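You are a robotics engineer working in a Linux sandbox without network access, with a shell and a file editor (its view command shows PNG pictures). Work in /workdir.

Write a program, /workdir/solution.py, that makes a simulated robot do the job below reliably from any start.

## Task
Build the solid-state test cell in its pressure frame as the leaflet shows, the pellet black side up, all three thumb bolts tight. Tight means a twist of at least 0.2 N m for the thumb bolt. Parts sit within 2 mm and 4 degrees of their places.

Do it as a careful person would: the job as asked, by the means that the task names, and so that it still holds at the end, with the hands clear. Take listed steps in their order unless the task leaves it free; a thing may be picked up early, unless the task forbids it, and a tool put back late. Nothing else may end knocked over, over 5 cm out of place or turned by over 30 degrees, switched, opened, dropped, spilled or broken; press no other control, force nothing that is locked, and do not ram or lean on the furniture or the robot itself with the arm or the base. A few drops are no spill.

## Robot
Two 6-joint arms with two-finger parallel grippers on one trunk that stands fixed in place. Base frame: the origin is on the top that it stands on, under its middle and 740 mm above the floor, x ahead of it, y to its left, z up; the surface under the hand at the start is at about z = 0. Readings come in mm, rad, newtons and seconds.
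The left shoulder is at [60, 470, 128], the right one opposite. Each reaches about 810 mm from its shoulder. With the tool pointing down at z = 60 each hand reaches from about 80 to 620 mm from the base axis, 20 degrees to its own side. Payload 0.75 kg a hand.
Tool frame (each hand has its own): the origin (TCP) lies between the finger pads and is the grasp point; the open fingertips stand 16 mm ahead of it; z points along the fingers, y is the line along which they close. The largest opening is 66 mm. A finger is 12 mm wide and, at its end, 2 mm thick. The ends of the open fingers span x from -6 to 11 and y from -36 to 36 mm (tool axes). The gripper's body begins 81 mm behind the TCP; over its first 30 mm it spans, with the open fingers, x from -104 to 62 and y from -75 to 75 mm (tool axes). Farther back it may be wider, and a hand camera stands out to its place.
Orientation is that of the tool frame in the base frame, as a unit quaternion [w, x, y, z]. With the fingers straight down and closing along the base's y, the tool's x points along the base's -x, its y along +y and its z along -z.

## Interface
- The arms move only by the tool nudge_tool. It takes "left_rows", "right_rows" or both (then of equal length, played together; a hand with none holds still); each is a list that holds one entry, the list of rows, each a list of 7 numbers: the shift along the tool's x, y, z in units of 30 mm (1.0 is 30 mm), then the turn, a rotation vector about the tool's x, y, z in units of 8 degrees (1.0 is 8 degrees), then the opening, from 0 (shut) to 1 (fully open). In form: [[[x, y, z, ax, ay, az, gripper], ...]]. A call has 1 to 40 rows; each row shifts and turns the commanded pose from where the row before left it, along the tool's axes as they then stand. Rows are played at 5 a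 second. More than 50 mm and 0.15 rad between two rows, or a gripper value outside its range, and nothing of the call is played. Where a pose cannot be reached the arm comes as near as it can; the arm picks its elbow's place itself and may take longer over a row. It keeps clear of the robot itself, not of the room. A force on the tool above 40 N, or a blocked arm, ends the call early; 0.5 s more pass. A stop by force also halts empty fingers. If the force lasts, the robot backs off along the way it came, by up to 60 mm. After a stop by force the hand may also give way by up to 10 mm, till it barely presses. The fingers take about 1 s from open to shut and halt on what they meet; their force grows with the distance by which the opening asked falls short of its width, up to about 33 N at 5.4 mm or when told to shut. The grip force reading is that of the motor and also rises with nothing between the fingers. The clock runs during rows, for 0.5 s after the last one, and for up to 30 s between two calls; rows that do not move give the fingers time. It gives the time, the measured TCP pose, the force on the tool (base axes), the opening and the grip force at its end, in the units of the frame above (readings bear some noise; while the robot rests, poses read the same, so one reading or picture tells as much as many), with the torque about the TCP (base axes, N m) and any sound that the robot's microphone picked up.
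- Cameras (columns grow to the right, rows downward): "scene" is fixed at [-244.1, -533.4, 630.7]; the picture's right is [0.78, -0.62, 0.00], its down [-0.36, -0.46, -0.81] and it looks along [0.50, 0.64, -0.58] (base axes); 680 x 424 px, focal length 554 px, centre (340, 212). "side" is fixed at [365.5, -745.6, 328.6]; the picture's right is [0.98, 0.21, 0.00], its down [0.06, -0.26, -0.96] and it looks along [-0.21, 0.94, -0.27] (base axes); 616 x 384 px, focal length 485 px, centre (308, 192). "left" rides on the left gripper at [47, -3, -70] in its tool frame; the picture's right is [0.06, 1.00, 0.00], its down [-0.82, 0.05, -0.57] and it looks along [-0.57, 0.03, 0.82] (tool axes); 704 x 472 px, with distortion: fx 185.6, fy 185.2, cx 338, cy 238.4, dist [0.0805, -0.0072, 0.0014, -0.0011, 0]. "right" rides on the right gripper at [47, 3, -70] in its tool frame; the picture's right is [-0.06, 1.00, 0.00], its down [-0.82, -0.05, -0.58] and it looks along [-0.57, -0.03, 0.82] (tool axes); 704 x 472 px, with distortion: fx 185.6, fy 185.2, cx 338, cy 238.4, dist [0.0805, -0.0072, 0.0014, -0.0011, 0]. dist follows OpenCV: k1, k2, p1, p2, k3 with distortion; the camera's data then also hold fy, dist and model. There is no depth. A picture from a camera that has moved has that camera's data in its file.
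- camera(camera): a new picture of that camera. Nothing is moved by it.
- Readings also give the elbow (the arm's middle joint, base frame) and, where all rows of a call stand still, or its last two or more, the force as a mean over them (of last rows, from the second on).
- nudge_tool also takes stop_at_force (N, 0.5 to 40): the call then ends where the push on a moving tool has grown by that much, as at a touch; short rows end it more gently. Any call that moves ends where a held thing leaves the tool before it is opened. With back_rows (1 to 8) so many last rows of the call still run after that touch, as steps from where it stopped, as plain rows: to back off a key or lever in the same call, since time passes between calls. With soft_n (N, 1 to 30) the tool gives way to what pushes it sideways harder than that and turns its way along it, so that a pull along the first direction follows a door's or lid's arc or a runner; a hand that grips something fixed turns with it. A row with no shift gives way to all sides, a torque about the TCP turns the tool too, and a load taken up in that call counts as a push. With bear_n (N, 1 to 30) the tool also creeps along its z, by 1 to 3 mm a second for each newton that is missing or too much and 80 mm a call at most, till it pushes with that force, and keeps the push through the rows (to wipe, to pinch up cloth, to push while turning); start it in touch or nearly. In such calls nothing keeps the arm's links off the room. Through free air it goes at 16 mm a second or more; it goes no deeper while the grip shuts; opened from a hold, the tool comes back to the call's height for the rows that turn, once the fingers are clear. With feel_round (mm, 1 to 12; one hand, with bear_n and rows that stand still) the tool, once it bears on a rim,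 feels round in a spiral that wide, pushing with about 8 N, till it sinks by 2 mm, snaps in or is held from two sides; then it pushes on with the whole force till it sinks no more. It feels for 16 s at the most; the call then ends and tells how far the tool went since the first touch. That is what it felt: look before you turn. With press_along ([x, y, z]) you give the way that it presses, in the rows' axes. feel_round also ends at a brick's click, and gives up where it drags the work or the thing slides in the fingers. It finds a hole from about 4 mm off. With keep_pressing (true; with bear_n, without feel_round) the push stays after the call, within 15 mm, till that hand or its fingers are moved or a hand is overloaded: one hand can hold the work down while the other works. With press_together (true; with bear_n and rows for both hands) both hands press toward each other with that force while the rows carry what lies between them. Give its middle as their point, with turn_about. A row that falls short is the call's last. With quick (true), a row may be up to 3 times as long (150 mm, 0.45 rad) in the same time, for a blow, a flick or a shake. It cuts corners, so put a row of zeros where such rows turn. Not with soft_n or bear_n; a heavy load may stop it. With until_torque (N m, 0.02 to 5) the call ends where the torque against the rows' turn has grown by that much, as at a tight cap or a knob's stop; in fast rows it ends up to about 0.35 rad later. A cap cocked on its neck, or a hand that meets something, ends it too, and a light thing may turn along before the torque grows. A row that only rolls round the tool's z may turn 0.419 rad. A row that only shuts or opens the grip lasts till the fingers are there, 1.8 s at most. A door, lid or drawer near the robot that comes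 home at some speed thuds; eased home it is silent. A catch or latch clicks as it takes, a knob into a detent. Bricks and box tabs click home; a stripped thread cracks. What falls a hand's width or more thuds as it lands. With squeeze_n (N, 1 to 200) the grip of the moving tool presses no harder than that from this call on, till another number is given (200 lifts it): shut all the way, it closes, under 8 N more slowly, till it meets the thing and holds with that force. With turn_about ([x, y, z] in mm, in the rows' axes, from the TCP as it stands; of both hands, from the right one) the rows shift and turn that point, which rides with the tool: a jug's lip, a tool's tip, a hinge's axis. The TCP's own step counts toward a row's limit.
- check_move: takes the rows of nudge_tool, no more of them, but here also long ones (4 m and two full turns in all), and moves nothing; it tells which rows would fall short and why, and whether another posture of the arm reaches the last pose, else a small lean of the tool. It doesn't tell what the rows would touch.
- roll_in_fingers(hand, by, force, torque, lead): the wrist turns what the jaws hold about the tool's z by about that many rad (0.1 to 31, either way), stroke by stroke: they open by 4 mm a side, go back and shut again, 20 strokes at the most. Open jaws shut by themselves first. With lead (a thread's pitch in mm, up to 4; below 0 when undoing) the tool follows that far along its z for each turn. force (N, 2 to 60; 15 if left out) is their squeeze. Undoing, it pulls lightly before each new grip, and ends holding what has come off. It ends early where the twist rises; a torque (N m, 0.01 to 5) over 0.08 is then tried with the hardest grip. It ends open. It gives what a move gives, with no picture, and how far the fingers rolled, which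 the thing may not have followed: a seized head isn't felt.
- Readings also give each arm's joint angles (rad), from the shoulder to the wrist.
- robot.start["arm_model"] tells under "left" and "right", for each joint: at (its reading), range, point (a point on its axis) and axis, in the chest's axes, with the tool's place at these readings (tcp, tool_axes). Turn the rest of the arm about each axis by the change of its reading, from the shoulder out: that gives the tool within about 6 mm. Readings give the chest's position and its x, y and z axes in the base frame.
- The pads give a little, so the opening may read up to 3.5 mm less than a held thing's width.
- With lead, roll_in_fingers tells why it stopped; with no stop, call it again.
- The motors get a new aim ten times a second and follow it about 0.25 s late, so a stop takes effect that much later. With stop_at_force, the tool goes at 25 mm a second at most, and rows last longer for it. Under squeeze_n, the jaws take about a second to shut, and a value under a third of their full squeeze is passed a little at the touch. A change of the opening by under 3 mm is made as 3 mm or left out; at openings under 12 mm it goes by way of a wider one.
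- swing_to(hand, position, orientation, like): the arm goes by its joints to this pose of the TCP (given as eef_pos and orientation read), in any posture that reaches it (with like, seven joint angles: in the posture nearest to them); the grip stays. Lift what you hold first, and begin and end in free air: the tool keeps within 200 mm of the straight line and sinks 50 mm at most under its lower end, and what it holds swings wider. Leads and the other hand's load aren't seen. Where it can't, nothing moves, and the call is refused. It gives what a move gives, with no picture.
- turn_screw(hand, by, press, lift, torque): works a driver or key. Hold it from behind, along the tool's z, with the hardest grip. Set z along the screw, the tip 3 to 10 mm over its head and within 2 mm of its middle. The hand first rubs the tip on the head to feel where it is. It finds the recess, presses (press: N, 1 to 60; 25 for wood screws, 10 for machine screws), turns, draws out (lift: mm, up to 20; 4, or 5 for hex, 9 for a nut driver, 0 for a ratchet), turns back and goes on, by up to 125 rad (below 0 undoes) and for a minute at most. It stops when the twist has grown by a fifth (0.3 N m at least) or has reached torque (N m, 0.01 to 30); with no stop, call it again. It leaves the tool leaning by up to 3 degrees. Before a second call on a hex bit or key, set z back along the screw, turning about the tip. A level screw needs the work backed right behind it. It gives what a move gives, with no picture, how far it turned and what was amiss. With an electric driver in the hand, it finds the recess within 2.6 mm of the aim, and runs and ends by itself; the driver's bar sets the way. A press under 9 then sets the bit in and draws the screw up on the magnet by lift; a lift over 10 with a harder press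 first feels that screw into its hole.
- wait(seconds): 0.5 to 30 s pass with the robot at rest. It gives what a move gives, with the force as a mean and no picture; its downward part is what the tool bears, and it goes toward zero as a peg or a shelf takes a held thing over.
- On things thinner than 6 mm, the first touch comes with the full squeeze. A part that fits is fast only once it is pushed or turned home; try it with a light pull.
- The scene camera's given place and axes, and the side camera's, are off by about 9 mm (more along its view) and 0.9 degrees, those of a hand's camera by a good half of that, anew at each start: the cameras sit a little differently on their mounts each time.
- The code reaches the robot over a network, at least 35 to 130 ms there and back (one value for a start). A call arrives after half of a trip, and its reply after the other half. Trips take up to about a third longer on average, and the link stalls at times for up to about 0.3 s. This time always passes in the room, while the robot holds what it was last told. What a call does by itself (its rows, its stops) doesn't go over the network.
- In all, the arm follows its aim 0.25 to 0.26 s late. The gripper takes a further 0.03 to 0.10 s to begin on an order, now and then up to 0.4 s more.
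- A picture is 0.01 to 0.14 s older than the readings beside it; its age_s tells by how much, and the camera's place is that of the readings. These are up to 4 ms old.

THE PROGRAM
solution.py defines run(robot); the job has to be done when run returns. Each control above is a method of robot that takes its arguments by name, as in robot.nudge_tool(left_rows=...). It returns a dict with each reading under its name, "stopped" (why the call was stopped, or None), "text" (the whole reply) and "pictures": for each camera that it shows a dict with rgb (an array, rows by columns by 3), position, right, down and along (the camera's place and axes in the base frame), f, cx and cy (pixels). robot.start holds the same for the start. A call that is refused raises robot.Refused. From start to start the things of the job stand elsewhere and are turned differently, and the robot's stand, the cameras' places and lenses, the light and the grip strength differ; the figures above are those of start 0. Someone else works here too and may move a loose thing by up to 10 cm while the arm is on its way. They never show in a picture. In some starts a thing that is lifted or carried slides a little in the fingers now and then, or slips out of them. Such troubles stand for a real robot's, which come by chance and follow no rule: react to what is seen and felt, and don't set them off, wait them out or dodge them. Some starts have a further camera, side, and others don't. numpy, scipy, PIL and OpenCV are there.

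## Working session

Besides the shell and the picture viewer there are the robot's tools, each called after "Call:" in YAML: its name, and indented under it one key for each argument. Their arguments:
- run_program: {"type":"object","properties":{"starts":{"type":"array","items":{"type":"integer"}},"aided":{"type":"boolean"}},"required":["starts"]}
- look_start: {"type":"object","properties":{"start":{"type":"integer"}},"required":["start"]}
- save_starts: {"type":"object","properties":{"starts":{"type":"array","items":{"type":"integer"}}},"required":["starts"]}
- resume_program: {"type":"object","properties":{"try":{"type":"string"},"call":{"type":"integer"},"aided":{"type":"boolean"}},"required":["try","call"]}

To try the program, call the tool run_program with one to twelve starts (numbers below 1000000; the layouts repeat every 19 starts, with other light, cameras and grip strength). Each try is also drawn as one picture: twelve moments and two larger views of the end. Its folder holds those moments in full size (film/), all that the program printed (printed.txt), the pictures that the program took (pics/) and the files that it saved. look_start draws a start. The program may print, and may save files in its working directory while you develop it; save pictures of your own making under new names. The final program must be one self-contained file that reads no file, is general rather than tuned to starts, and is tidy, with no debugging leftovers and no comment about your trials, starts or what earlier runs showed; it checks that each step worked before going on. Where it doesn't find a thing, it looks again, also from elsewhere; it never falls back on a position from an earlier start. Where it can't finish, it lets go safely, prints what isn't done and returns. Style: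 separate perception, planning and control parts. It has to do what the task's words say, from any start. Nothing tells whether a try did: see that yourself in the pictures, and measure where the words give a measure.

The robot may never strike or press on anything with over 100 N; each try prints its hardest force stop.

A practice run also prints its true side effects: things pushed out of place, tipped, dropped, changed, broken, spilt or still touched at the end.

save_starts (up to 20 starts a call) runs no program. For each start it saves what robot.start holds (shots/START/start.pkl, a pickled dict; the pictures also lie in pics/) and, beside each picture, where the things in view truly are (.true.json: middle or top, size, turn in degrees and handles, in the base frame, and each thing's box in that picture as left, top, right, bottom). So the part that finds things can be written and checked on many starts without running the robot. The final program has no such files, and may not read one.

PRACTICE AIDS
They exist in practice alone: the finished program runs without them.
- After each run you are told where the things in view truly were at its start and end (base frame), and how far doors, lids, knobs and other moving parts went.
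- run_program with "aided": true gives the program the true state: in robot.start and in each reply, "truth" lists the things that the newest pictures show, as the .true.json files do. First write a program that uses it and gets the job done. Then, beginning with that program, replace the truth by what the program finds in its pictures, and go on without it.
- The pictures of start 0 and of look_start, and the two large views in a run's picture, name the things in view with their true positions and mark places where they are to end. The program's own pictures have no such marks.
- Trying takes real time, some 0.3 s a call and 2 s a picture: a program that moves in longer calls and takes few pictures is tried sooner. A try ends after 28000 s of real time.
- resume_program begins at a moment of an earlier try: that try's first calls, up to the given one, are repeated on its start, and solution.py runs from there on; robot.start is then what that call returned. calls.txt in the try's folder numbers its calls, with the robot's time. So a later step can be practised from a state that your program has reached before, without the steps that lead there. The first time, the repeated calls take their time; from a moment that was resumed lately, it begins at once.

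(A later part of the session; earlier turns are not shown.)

```bash
cd /workdir; cat src/60_search.py src/10_geometry.py src/20_kinematics.py
```

```text
# =====================================================================
# Perception: searching the table
# =====================================================================

TABLE = (np.array([-170.0, -640.0]), np.array([640.0, 640.0]))


def around(point, reach):
    return point[:2] - reach, point[:2] + reach


class Chart:
    """The edges that pictures show at one height, merged into a plan view, as vectors of twice their angle."""

    CELL = 2.0

    def __init__(self, pictures, height, region):
        self.corner = region[0]
        xs, ys = (np.arange(low, high, self.CELL) for low, high in zip(*region))
        grid = np.stack(np.meshgrid(xs, ys, [height], indexing="ij"), axis=-1)[:, :, 0]
        edges, weights = np.zeros(grid.shape[:2] + (2,), np.float32), np.zeros(grid.shape[:2], np.float32)
        for picture in pictures:
            pixels, sight = picture.project(grid), picture.camera.p - grid
            steepness = sight[..., 2] / np.linalg.norm(sight, axis=-1)
            weight = (picture.shows(pixels) * (steepness > 0.45) * steepness ** 3).astype(np.float32)
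            weight = cv2.erode(weight, np.ones((3, 3), np.uint8))
            plan = cv2.remap(cv2.GaussianBlur(picture.colours, (0, 0), 0.7), pixels.astype(np.float32), None, cv2.INTER_LINEAR)
            gx, gy = (cv2.Sobel(plan, -1, *order) / (4 * plan[:, :, :1] + 320) for order in ((0, 1), (1, 0)))
            double = np.dstack([(gx * gx - gy * gy).sum(axis=2), 2 * (gx * gy).sum(axis=2)])
            strength = np.sqrt(np.linalg.norm(double, axis=2))
            edges += unit(double) * (np.minimum(strength / 0.12, 1.0) * weight)[..., None]
            weights += weight
        self.edges = edges / np.maximum(weights, 0.15)[..., None]

    def places(self, curves, period):
        """The poses at which a flat outline, which repeats with this turn, lies best on the edges."""
        points, tangents = curves
        half = int(np.linalg.norm(points[:, :2], axis=1).max() / self.CELL) + 2
        padded = np.pad(self.edges, ((half, half), (half, half), (0, 0)))
        yaws = np.arange(0.0, period, 1.5 / half) if period else np.zeros(1)
        best, best_yaw = np.full(self.edges.shape[:2], -1.0), np.zeros(self.edges.shape[:2])
        for yaw in yaws:
            cells = np.round((points @ rot_z(yaw).T)[:, :2] / self.CELL).astype(int) + half
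            double = 2 * (np.arctan2(tangents[:, 1], tangents[:, 0]) + yaw) + np.pi
            stamp = np.zeros((2 * half + 1, 2 * half + 1, 2), np.float32)
            np.add.at(stamp, tuple(cells.T), np.c_[np.cos(double), np.sin(double)] / len(points))
            score = cv2.matchTemplate(padded, stamp, cv2.TM_CCORR)
            best_yaw[score > best], best = yaw, np.maximum(best, score)
        peaks = np.argwhere((best == cv2.dilate(best, np.ones((9, 9), np.uint8))) & (best > 0.12))
        kept = []
        for cell in sorted(map(tuple, peaks), key=lambda cell: -best[cell])[:600]:
            if len(kept) < 50 and all(apart(cell, other) > 0.4 * half for other in kept):
                kept.append(cell)
        return [Pose(at_height(self.corner + self.CELL * np.array(cell), 0.0), rot_z(best_yaw[cell])) for cell in kept]


def best_views(pictures, shape, pose, count, blockers=()):
    """The pictures that show most of a shape, largest."""
    def worth(picture):
        points, _ = visible_outline(picture, shape, pose, blockers)
        share = len(points) / len(shape.outline(pose.local(picture.camera.p))[0])
        sight = picture.camera.p - pose.p
        return (share > 0.4) * share ** 2 * sight[2] / (sight @ sight)

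    rated = sorted(((worth(picture), i) for i, picture in enumerate(pictures)), reverse=True)
    return [pictures[i] for value, i in rated[:count] if value > 0]


def examine(pictures, shape, pose, turn=0.001, slack=4.0, blockers=()):
    """Fits an upright shape near a pose in several pictures at once."""
    fits = [fit_pose(picture, shape, pose, [slack, slack, 1.0, 0.003, 0.003, turn], slack, blockers, tries=1)
            for picture in pictures]
    if not fits:
        return Fit(pose)
    changes, supports = np.array([pose.change_to(fit.pose) for fit in fits]), np.array([fit.support for fit in fits])
    change = np.average(changes, axis=0, weights=supports ** 3 + 1e-6) * [1, 1, 0, 0, 0, 1]
    agreed = supports * np.exp(-(np.linalg.norm(changes[:, :2] - change[:2], axis=1) / 6.0) ** 2)
    return Fit(pose.varied(change), float(np.sort(agreed)[-2:].mean()), max(fit.points for fit in fits))


def table_colour(picture):
    grid = np.stack(np.meshgrid(np.arange(-60.0, 420, 12), np.arange(-400.0, 400, 12), [0.0]), axis=-1).reshape(-1, 3)
    pixels = picture.project(grid)
    colours = picture.rgb[tuple(pixels[picture.shows(pixels)][:, ::-1].round().astype(int).T)] + 1.0
    if len(colours) < 20:
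        return np.array([115.0, 130.0, 105.0])
    greenness = colours[:, 1] / colours[:, [0, 2]].max(axis=1) * (colours[:, 1] > 45)
    return np.median(colours[greenness >= np.median(greenness)], axis=0)


def tint(pictures, points):
    """Lightness, redness and yellowness at some points, beside those of the table."""
    found = []
    for picture in pictures:
        pixels = picture.project(points)
        pixels = pixels[picture.shows(pixels)].round().astype(int)
        if len(pixels):
            r, g, b = np.log((picture.rgb[pixels[:, 1], pixels[:, 0]] + 8.0) / (table_colour(picture) + 8.0)).T
            found.append(np.median([(r + g + b) / 3, r - g, (r + g) / 2 - b], axis=1))
    return np.median(found, axis=0) if found else np.full(3, 9.0)


class Look:
    """How a shape shows from above: its edge at one height, and the tint, with its spread, at some points."""

    def __init__(self, shape, level, period, probe, usual, spread):
        self.shape, self.level, self.period = shape, level, period
        self.probe, self.usual, self.spread = probe[0], np.array(usual), np.array(spread)
        self.edge = tuple(part[np.abs(shape.edges[0][:, 2] - level) < 1.0] for part in shape.edges)

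    def likeness(self, pictures, pose):
        excess = np.abs(tint(pictures, pose.apply(self.probe)) - self.usual) / self.spread - 0.6
        return float(np.exp(-np.square(np.maximum(excess, 0.0)).sum()))


LOOKS = {look.shape: look for look in (
    Look(BASE, BASE_TOP, 90 * DEG, circle(30, BASE_TOP), (0.0, 0.1, -0.1), (3.0, 0.15, 0.25)),
    Look(LEAFLET, 4.0, 180 * DEG, segment((30, -190, 56), (30, 190, 56)), (0.3, 0.12, -0.04), (0.6, 0.1, 0.15)),
    Look(RACK, 27.0, 180 * DEG, segment((-70, 0, 27), (70, 0, 27)), (-0.08, -0.02, -0.29), (0.4, 0.1, 0.15)),
    Look(TRAY, 12.0, 180 * DEG, segment((-85, 19, 12), (85, 19, 12)), (-0.03, -0.02, -0.29), (0.4, 0.1, 0.15)),
    Look(PLATE, PLATE_TOP, 120 * DEG, circle(24, PLATE_TOP), (-0.05, -0.14, -0.58), (0.5, 0.2, 0.3)),
    Look(CUP, 14.0, 0.0, circle(10, 11), (0.55, 0.1, -0.08), (0.4, 0.1, 0.15)),
    Look(CAP, 14.0, 0.0, circle(12, 14), (-0.55, 0.11, -0.11), (0.6, 0.1, 0.15)),
    Look(BODY, 38.0, 0.0, circle(13.4, 38), (0.17, 0.21, 0.22), (0.4, 0.1, 0.2)),
    Look(BRASS_PISTON, 23.5, 0.0, circle(9, 24), (-0.2, 0.3, 1.0), (1.0, 0.25, 0.6)),
    Look(JACKET, 24.0, 0.0, circle(8, 22), (-0.7, 0.02, -0.02), (0.8, 0.12, 0.18)),
    Look(STEEL_PISTON, 12.0, 0.0, circle(12, 12), (0.0, 0.09, -0.1), (1.0, 0.1, 0.16)),
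    Look(RING, 3.2, 0.0, circle(9, 4), (0.0, 0.8, 0.5), (0.7, 0.5, 0.5)),
    Look(PELLET, 6.2, 0.0, circle(3, 6), (-0.65, 0.13, -0.08), (0.6, 0.15, 0.2)),
    Look(SLEEVE, 91.0, 0.0, circle(5.2, 91), (0.5, 0.12, -0.05), (0.5, 0.12, 0.18)),
    Look(BOLT, 119.0, 0.0, circle(8, 119), (0.0, 0.09, -0.1), (1.2, 0.12, 0.2)))}


def recognise(pictures, shape, pose, solids, slack=4.0):
    """Examines a shape near a pose, by its outline and its colour."""
    look = LOOKS[shape]
    blockers = [(other, place) for other, place in solids if apart(place.p, pose.p) < other.radius + 100]
    views = best_views(pictures, shape, pose, 3, blockers)
    fit = examine(views, shape, pose, 0.05 if look.period else 0.001, slack, blockers)
    fit.support *= look.likeness(views, fit.pose)
    return fit


def floor_under(point, solids):
    return max([place.p[2] + shape.height for shape, place in solids
                if shape.distance(place.local(point)[None, :2])[0] < 4.0], default=0.0)


def search(pictures, shape, region, solids, floor=0.0):
    """The best sighting of a shape that stands upright on the table, or on a known solid of this height."""
    look = LOOKS[shape]
    free = [pose.shifted(UP * floor) for pose in Chart(pictures, floor + look.level, region).places(look.edge, look.period)
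            if abs(floor_under(pose.p, solids) - floor) < 2.0]
    return best_of(recognise(pictures, shape, pose, solids) for pose in free[:6])


def best_of(fits):
    return max(fits, key=lambda fit: fit.support, default=Fit(None))


def orient(pictures, pose, period, marks):
    """Of the turns that leave an outline the same, the one at which its marks (shape, place on it) show."""
    def worth(turned):
        places = [(shape, turned @ Pose(place)) for shape, place in marks]
        return sum(examine(best_views(pictures, *mark, 3), *mark, slack=2.5).support for mark in places)

    return max((Pose(pose.p, pose.R @ rot_z(turn)) for turn in np.arange(0.0, 2 * np.pi - 0.01, period)), key=worth)


def search_leaflet(pictures, solids):
    """The foot of the leaflet is a long bright edge; its sides tell where along that line it stands."""
    look, fits = LOOKS[LEAFLET], []
    for foot in Chart(pictures, look.level, TABLE).places(look.edge, look.period)[:20]:
        foot = Pose(foot.p, foot.R @ rot_z(np.pi if foot.R[:, 0] @ foot.p < 0 else 0.0))
        if len(fits) < 9 and look.likeness(best_views(pictures, LEAFLET, foot, 3), foot) > 0.5:
            fits += [recognise(pictures, LEAFLET, foot @ Pose([0, along, 0]), solids, 25.0) for along in (0, -45, 45)]
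    return best_of(fits)


def spot_base(pictures):
    """Sightings (picture, fit) of the base that agree, in pictures whose poses may be some degrees off."""
    found = []
    for picture in pictures:
        chart = Chart([picture], BASE_TOP, around(picture.camera.p, 280.0))
        for pose in chart.places(joined([BASE.edges, RECESS.edges]), 90 * DEG)[:2]:
            fit = fit_pose(picture, BASE, pose, [15.0] * 3 + [0.06] * 3, 8.0, tries=2)
            recess = fit_pose(picture, RECESS, fit.pose, [0.8] * 3 + [0.001] * 3)
            if fit.support > 0.75 and fit.points > 90 and recess.support > 0.6 and fit.pose.tilt < 12 * DEG:
                found.append((picture, fit))
    groups = [[(picture, fit) for picture, fit in found if apart(fit.pose.p, other.pose.p) < 70] for _, other in found]
    group = max(groups, key=lambda group: sum(fit.support ** 4 * fit.points for _, fit in group), default=[])
    for _, fit in group:
        turn = fit.pose.yaw - group[0][1].pose.yaw
        fit.pose = Pose(fit.pose.p, fit.pose.R @ rot_z(wrap(turn, 90 * DEG) - turn))
    return group


def tool_doubt(tool, spreads):
    """Covariance of a pose, from spreads along and about the axes of a tool."""
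    turn = np.kron(np.eye(2), tool.R)
    return turn @ np.diag(np.square(spreads)) @ turn.T


def see_loose(picture, thing, world, search):
    """Fits a part that rests upright near its known place."""
    shape, slack = thing.kind.shape, max(3.0, 0.7 * search)
    doubt = [slack, slack, 0.6, 0.001, 0.001, 0.08 if shape is PLATE else 0.001]
    return fit_pose(picture, shape, thing.pose, doubt, search, world.blockers(thing.pose.p, [thing]))


def pivoted(tool, pose, angle):
    """A held part's pose after it has swung between the pads."""
    pivot, turn = tool.apply(PINCH), rotation(tool.R[:, 1] * angle)
    return Pose(pivot + turn @ (pose.p - pivot), turn @ pose.R)


def see_held(picture, hold, world):
    """Fits the part in the fingers, which may have slid or pivoted between the pads."""
    shape, expected = hold.kind.shape, picture.tool @ hold.pose
    blockers, spin = world.blockers(expected.p, [hold.thing]), 0.02 if shape is PLATE else 0.012
    fit = fit_pose(picture, shape, expected, tool_doubt(picture.tool, [1.0, 0.8, 0.7, 0.012, 0.012, spin]), 3.0, blockers)
    if fit.support < hold.support - 0.12:
        doubt = tool_doubt(picture.tool, [3.0, 1.0, 3.0, 0.02, 0.08, spin])
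        slid = best_of(fit_pose(picture, shape, pivoted(picture.tool, expected, angle), doubt, 8.0, blockers)
                       for angle in (0.0, -0.1, 0.1))
        fit = slid if slid.support > fit.support + 0.1 else fit
    return fit


def shank_contrast(picture, bolt, angles):
    """How much a held bolt's shank stands out from what lies beside it, where its end would be at these swings."""
    poses = [pivoted(picture.tool, picture.tool @ bolt, angle) for angle in angles]
    ends = picture.project(np.array([pose.apply(2.7 * unit(pose.local(picture.camera.p) * [1, 1, 0])) for pose in poses]))
    pose = picture.tool @ bolt
    tip, further, beside = picture.project(np.array([pose.p, pose.apply(15.0 * UP), pose.p + 3.0 * picture.tool.R[:, 1]]))
    along, half = unit(tip - further), np.linalg.norm(beside - tip)
    sides = np.r_[-half - 3, -half - 2, np.linspace(-0.7, 0.7, 7) * half, half + 2, half + 3]
    grid = tip + ((ends - tip) @ along)[:, None, None] * along + sides[:, None] * along[::-1] * [1, -1]
    strip = cv2.remap(picture.colours, grid.astype(np.float32), None, cv2.INTER_LINEAR)
    left = strip[:, :2].mean(axis=1, keepdims=True)
    inside, across = strip[:, 2:-2] - left, strip[:, -2:].mean(axis=1, keepdims=True) - left
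    share = np.clip((inside * across).sum(axis=2, keepdims=True) / (np.square(across).sum(axis=2, keepdims=True) + 1e-6), 0, 1)
    contrast = np.sqrt(np.square(inside - share * across).sum(axis=2).mean(axis=1))
    return np.minimum(contrast / (0.5 * strip[:, :, 0].mean(axis=1) + 40), 0.25)


def see_bolt_tip(pictures, bolt):
    """A held bolt's pose in the tool's frame, swung so that it ends where the pictures show its tip."""
    angles, ramp = np.arange(-11.0, 11.1, 0.25) * DEG, np.linspace(0.3, 1.0, 12)
    contrast = np.mean([shank_contrast(picture, bolt, angles) for picture in pictures], axis=0)
    drop = np.correlate(contrast, np.r_[ramp, 0.0, -ramp[::-1]], "valid") / ramp.sum()
    angles = angles[len(ramp):-len(ramp)]
    best = np.argmax(drop * np.exp(-(angles / (10 * DEG)) ** 2))
    return pivoted(Pose(CENTRE), bolt, angles[best]) if drop[best] > 0.06 else bolt


def in_front(picture, world, point, hold, without):
    """What may hide things near a point, the held part included."""
    if hold is None:
        return world.blockers(point, without)
    return world.blockers(point, without + [hold.thing]) + [(hold.kind.shape, picture.tool @ hold.pose)]


def see_base(picture, world, hold=None):
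    """The base as it lies in this picture, or None where it is hidden. Raises Missing where it has gone."""
    blockers = in_front(picture, world, world.base.p, hold, [BASE])
    doubt = reading_doubt(picture, world.base.p, 1.5, 0.003) + np.diag(np.square([0, 0, 0, 0, 0, 0.01]))
    fit = fit_pose(picture, BASE, world.base, doubt, 4.0, blockers)
    if fit.points > 30 and fit.support < 0.6:
        fit = fit_pose(picture, BASE, world.base, doubt + np.diag(np.square([8, 8, 0, 0, 0, 0.08])), 15.0, blockers)
    if fit.points > 60 and fit.support < 0.4:
        raise Missing(BASE)
    return fit.pose if fit.points > 30 and fit.support > 0.6 else None


def see_fitted(picture, thing, base, world, hold=None, slack=1.0):
    """Fits a part that sits in the frame, where the base has this pose."""
    shape, expected = thing.kind.shape, base @ thing.fitted
    doubt = [slack, slack, 0.3 * slack, 0.004 * slack, 0.004 * slack, 0.015 if shape is PLATE else 0.001]
    return fit_pose(picture, shape, expected, doubt, 1.0 + 1.5 * slack, in_front(picture, world, expected.p, hold, [thing]))
from dataclasses import dataclass
from functools import cached_property, lru_cache
from itertools import chain, islice, product, takewhile

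import cv2
import numpy as np
from scipy.optimize import least_squares
from scipy.spatial import ConvexHull
from scipy.spatial.transform import Rotation

DEG = np.pi / 180
UP = np.array([0.0, 0.0, 1.0])


# =====================================================================
# Geometry
# =====================================================================

def rotation(vector):
    return cv2.Rodrigues(np.asarray(vector, float))[0]


def rotation_vector(matrix):
    return Rotation.from_matrix(matrix).as_rotvec()


def rot_z(angle):
    c, s = np.cos(angle), np.sin(angle)
    return np.array([[c, -s, 0.0], [s, c, 0.0], [0.0, 0.0, 1.0]])


def rot_y(angle):
    c, s = np.cos(angle), np.sin(angle)
    return np.array([[c, 0.0, s], [0.0, 1.0, 0.0], [-s, 0.0, c]])


def wrap(angle, period=2 * np.pi):
    return (angle + period / 2) % period - period / 2


def heading(angle):
    return np.array([np.cos(angle), np.sin(angle), 0.0])


def unit(vectors):
    return vectors / (np.linalg.norm(vectors, axis=-1, keepdims=True) + 1e-12)


def at_height(point, z):
    return np.array([point[0], point[1], z], float)


def apart(a, b):
    """Distance in plan view."""
    return float(np.hypot(a[0] - b[0], a[1] - b[1]))


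def tool_axes(yaw, lean=0.0):
    """The tool pointing down, its camera side facing away from yaw, its tips leaning toward yaw."""
    return rot_z(yaw) @ rot_y(np.pi - lean)


class Pose:
    """A rigid placement: position p and axes R (as columns)."""

    def __init__(self, p, R=None):
        self.p = np.array(p, float)
        self.R = np.eye(3) if R is None else R

    def __matmul__(self, other):
        return Pose(self.p + self.R @ other.p, self.R @ other.R)

    def inverse(self):
        return Pose(-self.R.T @ self.p, self.R.T)

    def apply(self, points):
        return np.asarray(points, float) @ self.R.T + self.p

    def local(self, points):
        return (np.asarray(points, float) - self.p) @ self.R

    def shifted(self, shift):
        return Pose(self.p + shift, self.R)

    def varied(self, change):
        """Shifted by change[:3] and turned in place by change[3:], both in the outer axes."""
        return Pose(self.p + change[:3], rotation(change[3:]) @ self.R)

    def change_to(self, other):
        return np.r_[other.p - self.p, rotation_vector(other.R @ self.R.T)]

    @property
    def yaw(self):
        return float(np.arctan2(self.R[1, 0], self.R[0, 0]))

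    @property
    def tilt(self):
        return float(np.arccos(min(abs(self.R[2, 2]), 1.0)))


def settled(pose, z=None):
    """The same pose standing upright, at another height if one is given."""
    return Pose(at_height(pose.p, pose.p[2] if z is None else z), rot_z(pose.yaw))


# =====================================================================
# Arm model
# =====================================================================

JOINTS = [0, 1, 3, 4, 5, 6]                 # the moving entries of the seven joint readings
TICK = 2 * np.pi / 4096                     # one encoder step
TURN_INWARD, TURN_OUTWARD = 76.0 * DEG, 64.0 * DEG   # beyond these the arm meets its own base


class Kinematics:
    """Closed-form model of one arm. Angles turn about z, y, y, z, y, z from the shoulder out."""

    def __init__(self, model, chest):
        at, axes, points = (np.array(model[key])[JOINTS] for key in ("at", "axis", "point"))
        self.signs, frame, frames = np.ones(6), np.eye(3), []
        for i, turn in enumerate((rot_z, rot_y, rot_y, rot_z, rot_y, rot_z)):
            self.signs[i] = np.sign(axes[i] @ frame[:, 2 if turn is rot_z else 1])
            frame = frame @ turn(self.signs[i] * at[i])
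            frames.append(frame)
        self.shoulder = points[1] + chest
        self.upper = frames[1].T @ (points[2] - points[1]) * [1, 0, 1]
        self.fore = np.linalg.norm(points[4] - points[2])
        self.hand = np.linalg.norm(np.array(model["tcp"]) - points[4])
        limits = np.sort(np.array(model["range"])[JOINTS] * self.signs[:, None], axis=1)
        limits[0] = (-TURN_INWARD, TURN_OUTWARD) if self.shoulder[1] > 0 else (-TURN_OUTWARD, TURN_INWARD)
        self.low, self.high = limits.T

    def chain(self, a):
        """Elbow, wrist centre, the six joint axes and the tool's pose."""
        plane = rot_z(a[0])
        fore = plane @ rot_y(a[1] + a[2])
        rolled = fore @ rot_z(a[3])
        tool = rolled @ rot_y(a[4]) @ rot_z(a[5])
        elbow = self.shoulder + plane @ rot_y(a[1]) @ self.upper
        wrist = elbow + self.fore * fore[:, 2]
        axes = np.array([UP, plane[:, 1], plane[:, 1], fore[:, 2], rolled[:, 1], tool[:, 2]])
        return elbow, wrist, axes, Pose(wrist + self.hand * tool[:, 2], tool)

    def forward(self, a):
        return self.chain(a)[3]

    def jacobian(self, a, point):
        """Shift of a point carried by the tool, and the tool's turn, for each joint."""
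        elbow, wrist, axes, _ = self.chain(a)
        pivots = np.array([self.shoulder, self.shoulder, elbow, wrist, wrist, wrist])
        return np.vstack([np.cross(axes, point - pivots).T, axes.T])

    def weight_torque(self, a):
        """Torque of the arm's own weight about each joint, in N m."""
        elbow, wrist, axes, tool = self.chain(a)
        masses = ((1, 0.8, 0.3 * self.shoulder + 0.7 * elbow), (2, 0.75, 0.4 * elbow + 0.6 * wrist),
                  (5, 0.75, tool.apply([-8.0, 0.0, -115.0])))
        pivots = np.array([self.shoulder, self.shoulder, elbow, wrist, wrist, wrist])
        torque = np.zeros(6)
        for link, mass, centre in masses:
            arm = centre - pivots[:link + 1]
            torque[:link + 1] += 9.81e-3 * mass * (axes[:link + 1, 1] * arm[:, 0] - axes[:link + 1, 0] * arm[:, 1])
        return torque

    def inverse(self, pose):
        """Joint angles with the elbow up, or None where the arm is too short."""
        x, y, z = pose.p - self.hand * pose.R[:, 2] - self.shoulder
        reach, upper = np.sqrt(x * x + y * y + z * z), np.hypot(self.upper[0], self.upper[2])
        bend = (reach ** 2 - upper ** 2 - self.fore ** 2) / (2 * upper * self.fore)
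        if abs(bend) > 0.985:
            return None
        bend, kink = np.arccos(bend), np.arctan2(self.upper[0], self.upper[2])
        rise = np.arctan2(self.fore * np.sin(bend), upper + self.fore * np.cos(bend))
        a0, a1, a2 = np.arctan2(y, x), np.arctan2(np.hypot(x, y), z) - rise - kink, bend + kink
        M = rot_y(a1 + a2).T @ rot_z(a0).T @ pose.R
        return np.array([a0, a1, a2, np.arctan2(M[1, 2], M[0, 2]), np.arccos(np.clip(M[2, 2], -1, 1)),
                         np.arctan2(M[2, 1], -M[2, 0])])

    def allows(self, a, margin=0.0):
        """Within the joint ranges and clear of the straight wrist."""
        slack = margin + np.array([0.0, 0.03, 0.03, 0.05, 0.05, 0.05])
        return a is not None and a[4] > 0.3 and bool(np.all(a >= self.low + slack) and np.all(a <= self.high - slack))
```

```bash
cd /workdir; awk '/TAKE pellet/{f=1} f' runs/023_start53/notes.txt | grep -v -E "base #" | cut -c1-210 | head -52; echo; awk '/TAKE pellet/{f=1} f' runs/023_start54/notes.txt | grep -v -E "base #" | cut -c1-210 | head -100
```

```text
 475 TAKE pellet left 0 [288.23, 263.49, 22.0] to [234.27, 58.08, 65.0]
 480   loose #71 [-0.47, -0.17, -0.22] 0.86 52 [-0.76, 0.12, -0.1]
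 485   loose #72 [0.47, -0.31, -0.01] 0.89 50 
 489   loose #73 [0.26, 0.22, 0.16] 0.99 24 
 492   hold [4.13, 0.01, 19.33] 12.3 6.7
 497   held #74 [-0.03, 0.02, 0.06] [-0.01, -0.14, -0.0] 0.97 24 z 97.84
 497   fitted cell body [-1.32, -0.44, 42.95] 0.06 0.91 102
 506   feed 2.4 9 end -3.1(-0.1,-0.0)1N | 3.2(0.2,-0.1)1 2.6(0.3,-0.3)1 1.8(0.3,-0.5)0 1.7(0.3,-0.5)0 0.2(0.1,0.3)0 -0.1(0.4,-0.6)1 -1.7(-0.6,0.2)0 -1.7(-0.6,0.2)-0 -3.1(-0.1,-0.0)1
 506   held #75 [0.2, -0.04, -0.32] [0.02, -0.29, -0.0] 0.99 16 z 76.1
 510   drop_in True 0.0
 515   fitted cell body [-0.41, -0.47, 42.99] 0.07 0.91 134
 515 SEAT pellet True
 515 TAKE upper seal ring left 0 [281.64, 220.0, 22.0] to [234.42, 57.96, 78.2]
 518   loose #77 [-0.31, -0.65, 0.04] 0.99 65 [-0.22, 0.81, 0.45]
 525   loose #78 [-0.24, 0.22, 0.24] 0.93 65 
 530   loose #79 [0.1, -0.12, 0.55] 0.7 53 
 533   hold [2.67, -0.12, 17.79] 21.3 4.2
 537   held #80 [-0.0, 0.11, -0.04] [0.09, -0.03, -0.0] 0.7 53 z 99.8
 537   fitted cell body [-0.42, -0.58, 42.93] 0.01 0.89 99
 549   feed 2.5 14 end -2.2(0.4,-0.4)5N | 4.7(2.0,0.6)1 1.0(1.7,1.1)0 0.9(0.3,1.6)-2 2.8(0.7,-0.2)-0 3.1(0.6,-0.3)0 3.1(0.4,0.1)0 2.9(0.3,0.4)1 2.7(-0.4,-0.4)0 0.2(-0.6,0.3)1 -1.1(-0.5,-0.1)1 -1.1(-0.1,-0.7)1 -
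 549   held #81 [-0.16, -0.02, 0.1] [-0.01, 0.14, 0.0] 0.94 52 z 79.1
 555   fitted cell body [-2.84, -2.0, 42.88] 0.15 0.62 127
 555   fitted upper seal ring [0.33, -0.55, 78.3] 0.14 0.92 65
 555 SEAT upper seal ring True
 555 TAKE brass piston left 0 [164.97, 350.44, 0.0] to [234.69, 58.2, 71.0]
 560   loose #83 [0.2, -2.26, -1.31] 0.66 84 [0.15, 0.25, 0.84]
 564   loose #84 [0.15, 0.07, 0.55] 0.75 83 
 567   loose #85 [-0.12, -0.02, 0.4] 0.84 50 
 570   hold [2.57, 0.01, 29.09] 31.2 17.1
 576   held #86 [-0.04, -0.01, 0.04] [0.29, -0.34, 0.0] 0.96 51 z 99.32
 576   fitted cell body [-2.94, -2.11, 42.95] 0.11 0.66 105
 590   feed 11.5 16 end -1.9(-0.2,-0.0)8N | 3.9(0.8,1.0)1 1.8(-0.1,0.8)-1 0.9(0.1,0.9)-1 3.6(0.5,-0.6)-1 2.4(0.4,-0.7)-1 2.2(-0.2,0.8)-1 2.3(-0.2,0.7)-1 2.2(-0.0,-1.2)-1 1.1(-0.2,0.0)-1 -0.0(-0.0,-0.4)-1 -0.4(-
 590   held #87 [-0.05, -0.06, 0.07] [0.19, -0.03, 0.0] 0.96 51 z 80.71
 590   fitted cell body [-3.56, -2.15, 42.96] 0.05 0.61 78
 606   feed 11.5 18 end -1.7(-0.6,1.0)6N | 1.9(0.4,-0.8)-2 3.2(-0.8,-0.6)-1 3.2(-0.1,-1.1)-1 3.2(-0.1,-1.1)-2 3.2(-0.1,-1.0)-1 3.2(-0.1,-1.0)-1 3.2(-0.2,-1.0)-2 3.2(-0.2,-1.0)-2 3.2(-0.2,-1.0)-2 3.1(0.1,0.9)-1 
 606   held #88 [-0.06, -0.07, 0.06] [0.08, -0.07, -0.0] 0.91 51 z 80.84
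 606   fitted cell body [-3.61, -1.7, 42.97] 0.07 0.59 69
 616   feed 11.5 10 end -1.5(-0.3,0.7)6N | 1.9(-1.8,3.0)-2 2.4(-0.6,1.2)-1 2.7(0.0,0.2)-2 1.7(-0.3,1.0)-1 -0.3(-0.6,1.1)-0 -1.0(-0.2,0.6)3 -0.9(-0.3,0.5)3 -1.0(-0.1,0.2)3 -1.0(-0.1,0.2)3 -1.5(-0.3,0.7)6
 616   held #89 [0.04, -0.02, -0.11] [0.02, -0.0, -0.0] 0.96 51 z 81.35
 616   fitted cell body [-3.72, -1.57, 42.99] 0.08 0.6 71
 627   feed 11.5 12 end -2.2(-0.2,0.4)7N | 1.9(-0.4,0.2)-2 4.3(-0.2,0.7)-1 3.4(-0.2,-0.2)-1 0.9(-0.5,1.7)-1 0.3(-0.3,0.8)-1 -0.1(-0.4,1.2)-1 -1.1(-0.6,1.7)2 -1.6(-0.4,1.0)3 -1.2(-0.4,1.1)2 -1.4(-0.4,1.2)4 -1.5(
 627   held #90 [-0.06, 0.02, 0.1] [-0.02, -0.04, -0.0] 0.91 51 z 80.66
 627   fitted cell body [-3.78, -1.18, 42.99] 0.05 0.58 68
 640   feed 11.5 14 end -1.1(-0.2,0.1)4N | 1.6(-1.5,1.9)-3 3.1(-1.3,1.3)-2 1.3(-1.3,0.7)-1 1.5(-0.9,0.2)-2 3.2(0.2,-0.3)-1 2.5(-0.8,0.2)-0 1.7(-0.1,0.5)-1 0.7(0.1,0.2)-1 0.6(0.1,-0.1)-0 -0.5(-0.1,0.7)2 -1.0(0.1
 640   held #91 [-0.01, -0.01, -0.03] [0.03, -0.04, -0.0] 0.94 51 z 81.39
 640   fitted cell body [-3.68, -0.97, 42.99] 0.04 0.6 72
 652   feed 11.5 13 end -1.6(-0.5,0.4)5N | 1.4(0.4,1.8)-2 2.7(0.5,1.5)-1 1.9(0.4,1.4)-2 3.0(0.9,1.2)-1 3.0(0.0,-0.1)-2 1.6(-0.1,-0.0)-0 1.2(-0.4,-0.2)-0 -0.6(-0.3,0.2)1 -0.7(-0.0,-0.5)2 -1.2(-0.1,-0.3)3 -1.2(-0
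 652   held #92 [-0.05, 0.0, 0.07] [-0.04, -0.03, -0.0] 0.92 51 z 81.06
 652   fitted cell body [-3.73, -1.3, 42.98] 0.09 0.53 70
 666   feed 11.5 16 end -1.6(0.6,0.2)4N | 1.6(-1.2,0.1)-2 4.4(-0.7,0.5)-1 2.4(-0.5,-0.3)0 2.5(-0.8,0.4)-1 2.6(-0.7,0.3)-2 2.6(-0.7,0.3)-2 2.6(-0.2,-0.5)-1 2.6(-0.2,-0.5)-1 2.6(-0.2,-0.5)-1 1.8(0.5,0.4)-1 1.1(0.
 666   held #93 [0.04, -0.02, -0.09] [-0.0, -0.0, -0.0] 0.94 51 z 81.38
 666   fitted cell body [-3.45, -0.81, 42.98] 0.1 0.58 68

 446 TAKE pellet left 0 [406.98, 276.41, 22.0] to [265.54, 107.08, 65.0]
 451   loose #71 [0.97, -0.1, -0.13] 0.89 52 [-0.74, 0.11, -0.09]
 456   loose #72 [0.06, 0.25, -0.28] 0.91 50 
 461   loose #73 [-0.75, 0.06, -0.03] 1.0 22 
 464   hold [1.56, 0.01, 17.63] 12.2 4.8
 469   held #74 [-0.08, -0.09, 0.18] [-0.01, -0.05, -0.0] 0.99 24 z 98.53
 469   fitted cell body [0.58, 0.21, 42.99] 0.01 0.89 83
 480   feed 2.4 12 end 0.3(-0.3,0.8)6N | 3.3(1.4,0.7)2 2.5(0.9,-0.0)-1 2.6(0.5,0.2)-0 2.6(0.7,-0.7)1 2.6(0.7,-0.7)1 2.7(0.0,0.3)-0 2.4(-0.0,-0.1)1 1.9(-0.3,0.6)1 1.5(-0.3,0.7)-0 0.3(-0.4,0.8)0 0.3(-0.4,0.8)4 0.
 480   held #75 [-0.03, 0.03, -0.03] [-0.03, -0.2, -0.0] 1.0 24 z 78.92
 480   fitted cell body [0.69, 0.13, 42.99] 0.05 0.94 55
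 489   feed 2.4 9 end -0.5(0.0,0.5)6N | 3.7(-0.8,0.6)-0 3.2(-0.1,0.2)-0 3.2(0.4,-0.5)1 1.0(-0.4,1.0)1 -0.1(-0.2,0.6)-1 -0.1(0.4,-0.6)3 -0.4(-0.1,0.7)3 -0.5(-0.2,0.7)3 -0.5(0.0,0.5)6
 489   held #76 [0.1, -0.0, -0.15] [-0.04, -0.13, -0.0] 0.92 24 z 78.6
 489   fitted cell body [0.37, 0.34, 42.95] 0.04 0.85 57
 497   feed 2.4 8 end -1.6(-0.2,0.2)7N | 5.7(0.6,-1.1)-1 2.9(0.0,0.2)-1 1.8(-0.4,0.0)0 0.7(-0.3,-0.1)1 -0.8(-0.2,0.7)0 -1.6(-0.2,0.4)2 -1.6(-0.1,0.0)2 -1.6(-0.2,0.2)7
 497   held #77 [-0.07, -0.0, 0.05] [-0.04, -0.17, -0.0] 1.0 24 z 77.12
 501   drop_in True 0.0
 506   fitted cell body [0.42, 0.56, 42.96] 0.04 0.94 136
 506 SEAT pellet True
 506 TAKE upper seal ring left 0 [409.51, 232.1, 22.0] to [265.79, 107.12, 78.2]
 509   loose #79 [-0.01, 0.59, -0.02] 0.99 65 [-0.38, 0.84, 0.51]
 514   loose #80 [0.25, -0.07, 0.05] 0.92 65 
 519   loose #81 [0.59, -0.98, 0.17] 0.81 53 
 522   hold [1.87, -0.06, 16.36] 21.6 2.7
 526   held #82 [-0.01, -0.02, 0.12] [0.06, -0.15, 0.0] 0.65 53 z 100.56
 526   fitted cell body [0.35, 0.52, 42.95] 0.03 0.82 101
 537   feed 2.5 12 end -1.0(0.2,-0.6)6N | 2.2(-1.1,-0.7)0 1.7(0.6,0.3)-0 2.9(0.3,0.4)-1 2.5(0.2,0.6)-0 2.5(-0.0,1.0)-1 2.5(-0.1,0.4)-0 2.6(-0.1,0.4)0 1.2(0.1,-0.6)2 -0.3(-0.1,-0.4)1 -0.8(-0.3,0.0)1 -0.8(0.3,-1.
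 537   held #83 [-0.01, 0.05, -0.19] [0.25, -0.28, 0.0] 0.89 54 z 80.44
 537   fitted cell body [0.39, 0.51, 42.99] 0.04 0.84 68
 547   feed 2.5 10 end -0.8(-0.3,-0.6)5N | 2.2(0.6,0.0)-2 2.8(-0.6,-1.1)-0 3.0(-0.8,-0.7)-0 3.0(-0.5,-1.0)-0 1.9(-0.6,-0.0)1 1.8(-0.2,0.0)-0 0.5(-0.2,-0.3)0 -0.8(-0.6,-0.3)3 -0.8(-0.3,-0.6)2 -0.8(-0.3,-0.6)5
 547   held #84 [0.04, 0.05, -0.15] [0.18, -0.2, 0.0] 0.89 53 z 80.56
 547   fitted cell body [0.82, 0.4, 42.98] 0.11 0.86 56
 555   feed 2.5 7 end -0.5(0.0,-0.3)6N | 3.4(0.1,-1.1)-1 3.4(0.2,-0.6)-0 3.1(-0.0,-0.7)-1 2.4(-0.3,-0.1)1 -0.2(-0.3,0.4)5 -0.4(-0.1,-0.0)4 -0.5(0.0,-0.3)6
 555   held #85 [-0.01, -0.01, 0.02] [0.14, -0.1, 0.0] 0.88 53 z 80.6
 555   fitted cell body [1.38, 0.61, 42.98] 0.04 0.87 44
 564   feed 2.5 9 end -0.5(0.5,0.1)7N | 2.7(0.8,-1.0)-2 3.5(0.6,-0.1)1 1.9(0.1,-0.2)0 1.5(0.2,-0.4)0 1.0(0.3,0.3)1 0.7(0.2,0.7)1 -0.4(0.1,0.7)4 -0.5(0.3,0.4)6 -0.5(0.5,0.1)7
 564   held #86 [-0.13, -0.06, 0.17] [0.09, -0.12, 0.0] 0.92 54 z 80.45
 564   fitted cell body [1.24, 0.63, 43.01] 0.05 0.87 29
 573   feed 2.5 9 end -0.5(0.3,-0.3)8N | 2.4(-0.4,-0.1)-1 3.4(-0.3,-0.2)0 3.2(-0.0,-0.7)1 0.9(-0.7,0.5)0 0.2(0.1,0.1)0 -0.2(0.9,-0.9)0 -0.3(0.6,-0.5)2 -0.5(0.5,-0.2)3 -0.5(0.3,-0.3)8
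 573   held #87 [0.43, -0.1, -1.0] [-0.04, -0.77, -0.01] 0.78 52 z 81.71
 573   fitted cell body [0.01, 0.79, 42.96] 0.08 0.8 80
 586   feed 2.5 14 end 0.1(-0.0,-1.0)6N | 4.1(3.3,-2.2)0 2.4(0.9,-0.1)-0 2.3(0.4,0.1)0 2.3(0.6,-0.7)-1 2.3(0.6,-0.7)0 2.4(0.0,0.4)-0 2.5(-0.0,0.5)-1 2.5(0.0,0.5)-0 2.6(0.0,0.5)-0 2.0(0.3,-0.1)-1 1.5(0.1,-0.4)-0
 586   held #88 [0.05, 0.03, -0.26] [0.14, -0.36, 0.0] 0.77 52 z 81.68
 586   fitted cell body [0.15, 0.39, 43.01] 0.11 0.71 69
 594   feed 2.5 8 end 0.7(-0.1,0.2)5N | 2.6(0.2,-0.9)-0 2.2(-0.1,-0.5)0 3.4(0.1,0.1)-1 2.4(0.3,0.1)1 2.2(1.0,-1.1)1 0.8(-0.0,0.4)3 0.6(0.1,-0.2)4 0.7(-0.1,0.2)5
 594   held #89 [0.03, -0.01, -0.1] [0.01, -0.33, -0.0] 0.77 52 z 81.95
 594   fitted cell body [0.29, 0.61, 42.96] 0.07 0.73 73
 607   feed 2.5 14 end 0.8(-0.3,-0.5)6N | 4.3(-0.9,-1.9)-0 2.5(-1.0,-0.6)0 2.5(-1.0,-0.6)2 2.7(-0.8,-0.8)0 2.3(0.2,0.4)-0 1.9(0.4,-0.7)-0 3.1(0.2,-0.4)-1 3.5(0.4,-0.2)0 2.8(0.0,-0.0)0 2.0(-0.3,0.5)0 1.1(0.2,-0.
 607   held #90 [0.16, -0.07, -0.34] [-0.03, -0.49, -0.01] 0.78 52 z 82.35
 607   fitted cell body [0.23, 0.8, 43.0] 0.11 0.75 75
 617   feed 2.5 10 end 0.9(-0.1,-0.0)8N | 2.4(2.3,-1.7)-1 2.6(1.1,-0.1)-1 1.1(-0.2,0.2)2 3.9(0.4,-0.2)-1 2.7(0.1,0.2)1 2.5(0.1,0.4)-0 1.1(-0.3,0.3)4 1.0(-0.5,0.6)4 1.0(-0.1,-0.0)6 0.9(-0.1,-0.0)8
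 617   held #91 [-0.34, 0.14, 0.38] [0.09, 0.1, 0.01] 0.85 52 z 81.78
 617   fitted cell body [-1.68, -0.29, 42.93] 0.07 0.57 96
 627   feed 2.5 10 end 0.3(-0.5,-0.2)7N | 3.1(1.0,0.5)-1 3.0(0.4,0.5)-0 1.1(-0.2,0.6)2 2.4(-0.1,-0.3)-0 2.1(0.2,-0.6)1 0.4(-0.2,-0.0)6 0.4(-0.7,0.0)4 0.4(-0.4,-0.2)6 0.4(-0.3,-0.2)6 0.3(-0.5,-0.2)7
 627   held #92 [-0.21, 0.01, -0.06] [0.12, -0.11, 0.0] 0.88 52 z 81.51
 627   fitted cell body [-1.93, 0.16, 42.99] 0.05 0.61 93
 638   feed 2.5 12 end 1.0(-0.1,-0.1)7N | 1.8(-1.7,-3.5)-2 3.4(0.0,1.1)-1 1.8(0.2,0.4)-0 2.9(0.1,0.4)-0 3.0(0.3,-0.8)0 3.0(-0.2,-0.1)1 3.0(0.5,-1.2)1 1.0(-0.2,0.1)6 1.1(-0.2,-0.1)4 1.1(-0.1,-0.2)6 1.0(-0.1,-0.1
 638   held #93 [0.19, 0.04, -0.18] [0.08, -0.07, 0.0] 0.91 53 z 82.17
 638 RECOVER the upper seal ring won't go in
 646   held #94 [-0.2, -0.1, 0.49] [-0.07, -0.02, -0.0] 0.7 52 z 41.07
 658   feed 0.0 13 end -1.2(-0.9,0.3)5N | 2.6(0.6,1.7)1 2.2(0.3,1.2)0 2.2(-0.7,0.7)-0 2.2(0.1,-0.5)-0 2.1(0.4,-0.7)-0 2.5(0.4,-0.7)0 2.5(0.4,-0.6)0 2.5(0.3,-0.6)1 1.0(-0.4,-0.0)0 -0.8(-1.1,0.4)3 -0.9(-0.5,0.0)4
 669 TAKE upper seal ring left 0 [409.44, 231.92, 22.2] to [265.77, 106.95, 78.2]
 671   loose #95 [0.01, 0.37, 0.16] 0.99 65 [-0.36, 0.86, 0.5]
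 676   loose #96 [0.01, -0.16, -0.12] 0.97 65 
 682   loose #97 [-0.1, -0.43, 0.39] 0.82 53 
 685   hold [3.1, -0.04, 17.69] 21.6 3.2
 689   held #98 [0.08, -0.01, 0.09] [-0.1, -0.16, 0.0] 0.68 53 z 97.42
 689   fitted cell body [-1.79, 0.3, 43.02] 0.11 0.54 132
 702   feed 2.5 14 end -1.9(0.5,-0.0)7N | 4.0(-1.0,-0.3)2 1.9(0.4,0.5)0 1.7(0.7,1.2)-0 3.2(0.9,0.1)-1 2.2(0.9,0.2)0 2.2(-0.3,-0.0)-0 1.2(0.3,0.2)1 0.1(0.1,0.3)0 -0.7(0.1,0.1)3 -1.3(-0.1,-0.0)2 -1.3(0.4,-0.7)1 -
 702   held #99 [-0.27, 0.07, -0.81] [-0.02, -0.17, 0.0] 0.69 53 z 79.73
 702   fitted cell body [-2.14, 0.54, 42.96] 0.06 0.54 107
 711   feed 2.5 9 end -1.6(0.3,-0.3)6N | 2.5(0.9,-1.3)-1 2.7(-0.4,-0.1)-0 1.6(-0.6,0.2)-0 1.6(-0.1,0.1)-1 -0.1(0.1,0.5)0 -0.2(0.6,-0.7)1 -1.5(0.0,0.4)5 -1.3(0.1,0.0)4 -1.6(0.3,-0.3)6
 711   held #100 [-0.01, -0.0, -0.23] [0.01, -0.12, 0.0] 0.71 53 z 79.86
 717   fitted cell body [-1.74, 0.82, 43.04] 0.08 0.69 103
 717   fitted upper seal ring [-1.55, 0.96, 78.44] 0.07 0.8 65
 717 SEAT upper seal ring True
 717 TAKE brass piston left 0 [411.58, 394.39, 0.0] to [265.84, 107.13, 71.0]
 721   loose #102 [-0.42, 0.21, -0.7] 0.88 82 [-0.64, 0.34, 1.08]
 726   loose #103 [0.18, -0.1, 0.04] 0.87 82 
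 729   loose #104 [0.72, -0.16, -0.06] 0.88 54 
 731   hold [2.46, 0.11, 30.49] 31.0 18.0
 738   held #105 [-0.06, -0.04, -0.16] [0.12, -0.29, -0.0] 0.97 54 z 98.6
 738   fitted cell body [-1.73, 0.7, 42.99] 0.09 0.75 86
 746   feed 11.5 8 end -3.7(-0.0,0.4)6N | 1.8(0.0,0.6)-1 1.8(-0.0,0.1)-1 0.1(0.1,0.8)-2 -1.0(0.9,0.4)-1 -1.4(0.9,0.4)-1 -3.5(-0.1,1.3)-0 -3.8(0.0,1.0)4 -3.7(-0.0,0.4)6
 746   held #106 [-0.0, -0.06, -0.06] [0.11, -0.08, -0.0] 0.97 54 z 78.7
 746   fitted cell body [-1.74, 0.1, 42.99] 0.02 0.64 58
 756   feed 11.5 10 end -0.9(0.8,-0.4)5N | 1.5(0.8,1.2)-3 3.1(0.4,0.6)-2 2.1(0.2,1.0)-1 1.9(0.4,0.5)-1 1.9(0.3,-0.1)-1 0.5(-0.3,0.7)-0 0.4(0.4,-0.5)0 -0.6(0.6,0.0)2 -0.5(0.4,0.2)2 -0.9(0.8,-0.4)5
 756   held #107 [-0.06, 0.01, 0.06] [0.06, -0.09, -0.0] 0.95 54 z 81.84
 756   fitted cell body [-1.62, 0.19, 43.01] 0.07 0.62 70
 769   feed 11.5 15 end -0.8(-0.1,0.0)4N | 1.9(0.5,0.2)-3 2.3(0.8,-0.1)-2 2.4(0.2,-0.5)-2 2.4(0.5,-0.3)-1 2.4(0.5,-0.3)-1 2.4(0.5,-0.4)-1 2.4(0.3,-0.5)-1 2.0(-0.3,1.0)-2 2.5(-0.6,0.9)-2 1.1(0.1,0.2)-2 0.7(0.0,0
 769   held #108 [0.05, -0.01, -0.03] [0.05, 0.04, -0.0] 0.95 54 z 81.72
 769   fitted cell body [-1.4, -0.04, 43.01] 0.08 0.62 63
 782   feed 11.5 14 end -4.2(-0.7,-0.2)4N | 2.9(0.3,-0.9)-2 3.2(-0.0,0.2)-2 2.6(0.1,-0.4)-1 1.2(-0.4,0.7)-2 1.0(0.1,-0.2)-1 -0.3(0.3,0.1)-0 -1.1(-0.0,-0.4)1 -1.4(-0.4,-0.1)-0 -2.3(-0.5,0.0)0 -3.0(-0.4,0.8)-0 -3
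 782   held #109 [0.02, 0.02, -0.02] [-0.05, 0.04, -0.0] 0.97 54 z 78.62
 782   fitted cell body [-1.79, -0.39, 42.98] 0.03 0.63 54
 798   feed 11.5 19 end -3.8(-0.5,-0.1)5N | 1.8(-1.5,-0.2)-3 3.1(-0.8,-0.4)-2 3.3(-0.6,0.1)-2 3.4(-1.0,0.9)-2 3.4(-1.0,0.8)-2 3.4(-0.1,-0.6)-2 3.5(-0.1,-0.6)-1 3.5(0.2,-0.1)-1 2.1(-0.2,-0.2)-1 0.8(-0.1,-0.8)0 0
 798   held #110 [-0.01, 0.0, 0.01] [-0.02, -0.01, -0.0] 0.96 54 z 78.87
 798   fitted cell body [-1.64, -0.25, 43.01] 0.05 0.7 59
 812   feed 11.5 15 end -4.3(0.2,-0.2)6N | 2.3(1.1,0.6)-2 3.2(0.6,-0.2)-3 3.3(0.2,-0.6)-1 3.3(0.2,-0.6)-0 3.2(0.3,-0.1)-2 2.0(0.0,-0.2)-0 1.2(-0.1,-0.2)0 0.1(0.2,-0.7)-1 -0.1(-0.1,-0.1)-1 -1.8(-0.2,0.7)-1 -3.1(
 812   held #111 [0.03, -0.01, -0.03] [0.03, 0.04, -0.0] 0.95 54 z 78.62
 812   fitted cell body [-1.57, -0.33, 43.0] 0.02 0.6 63
```

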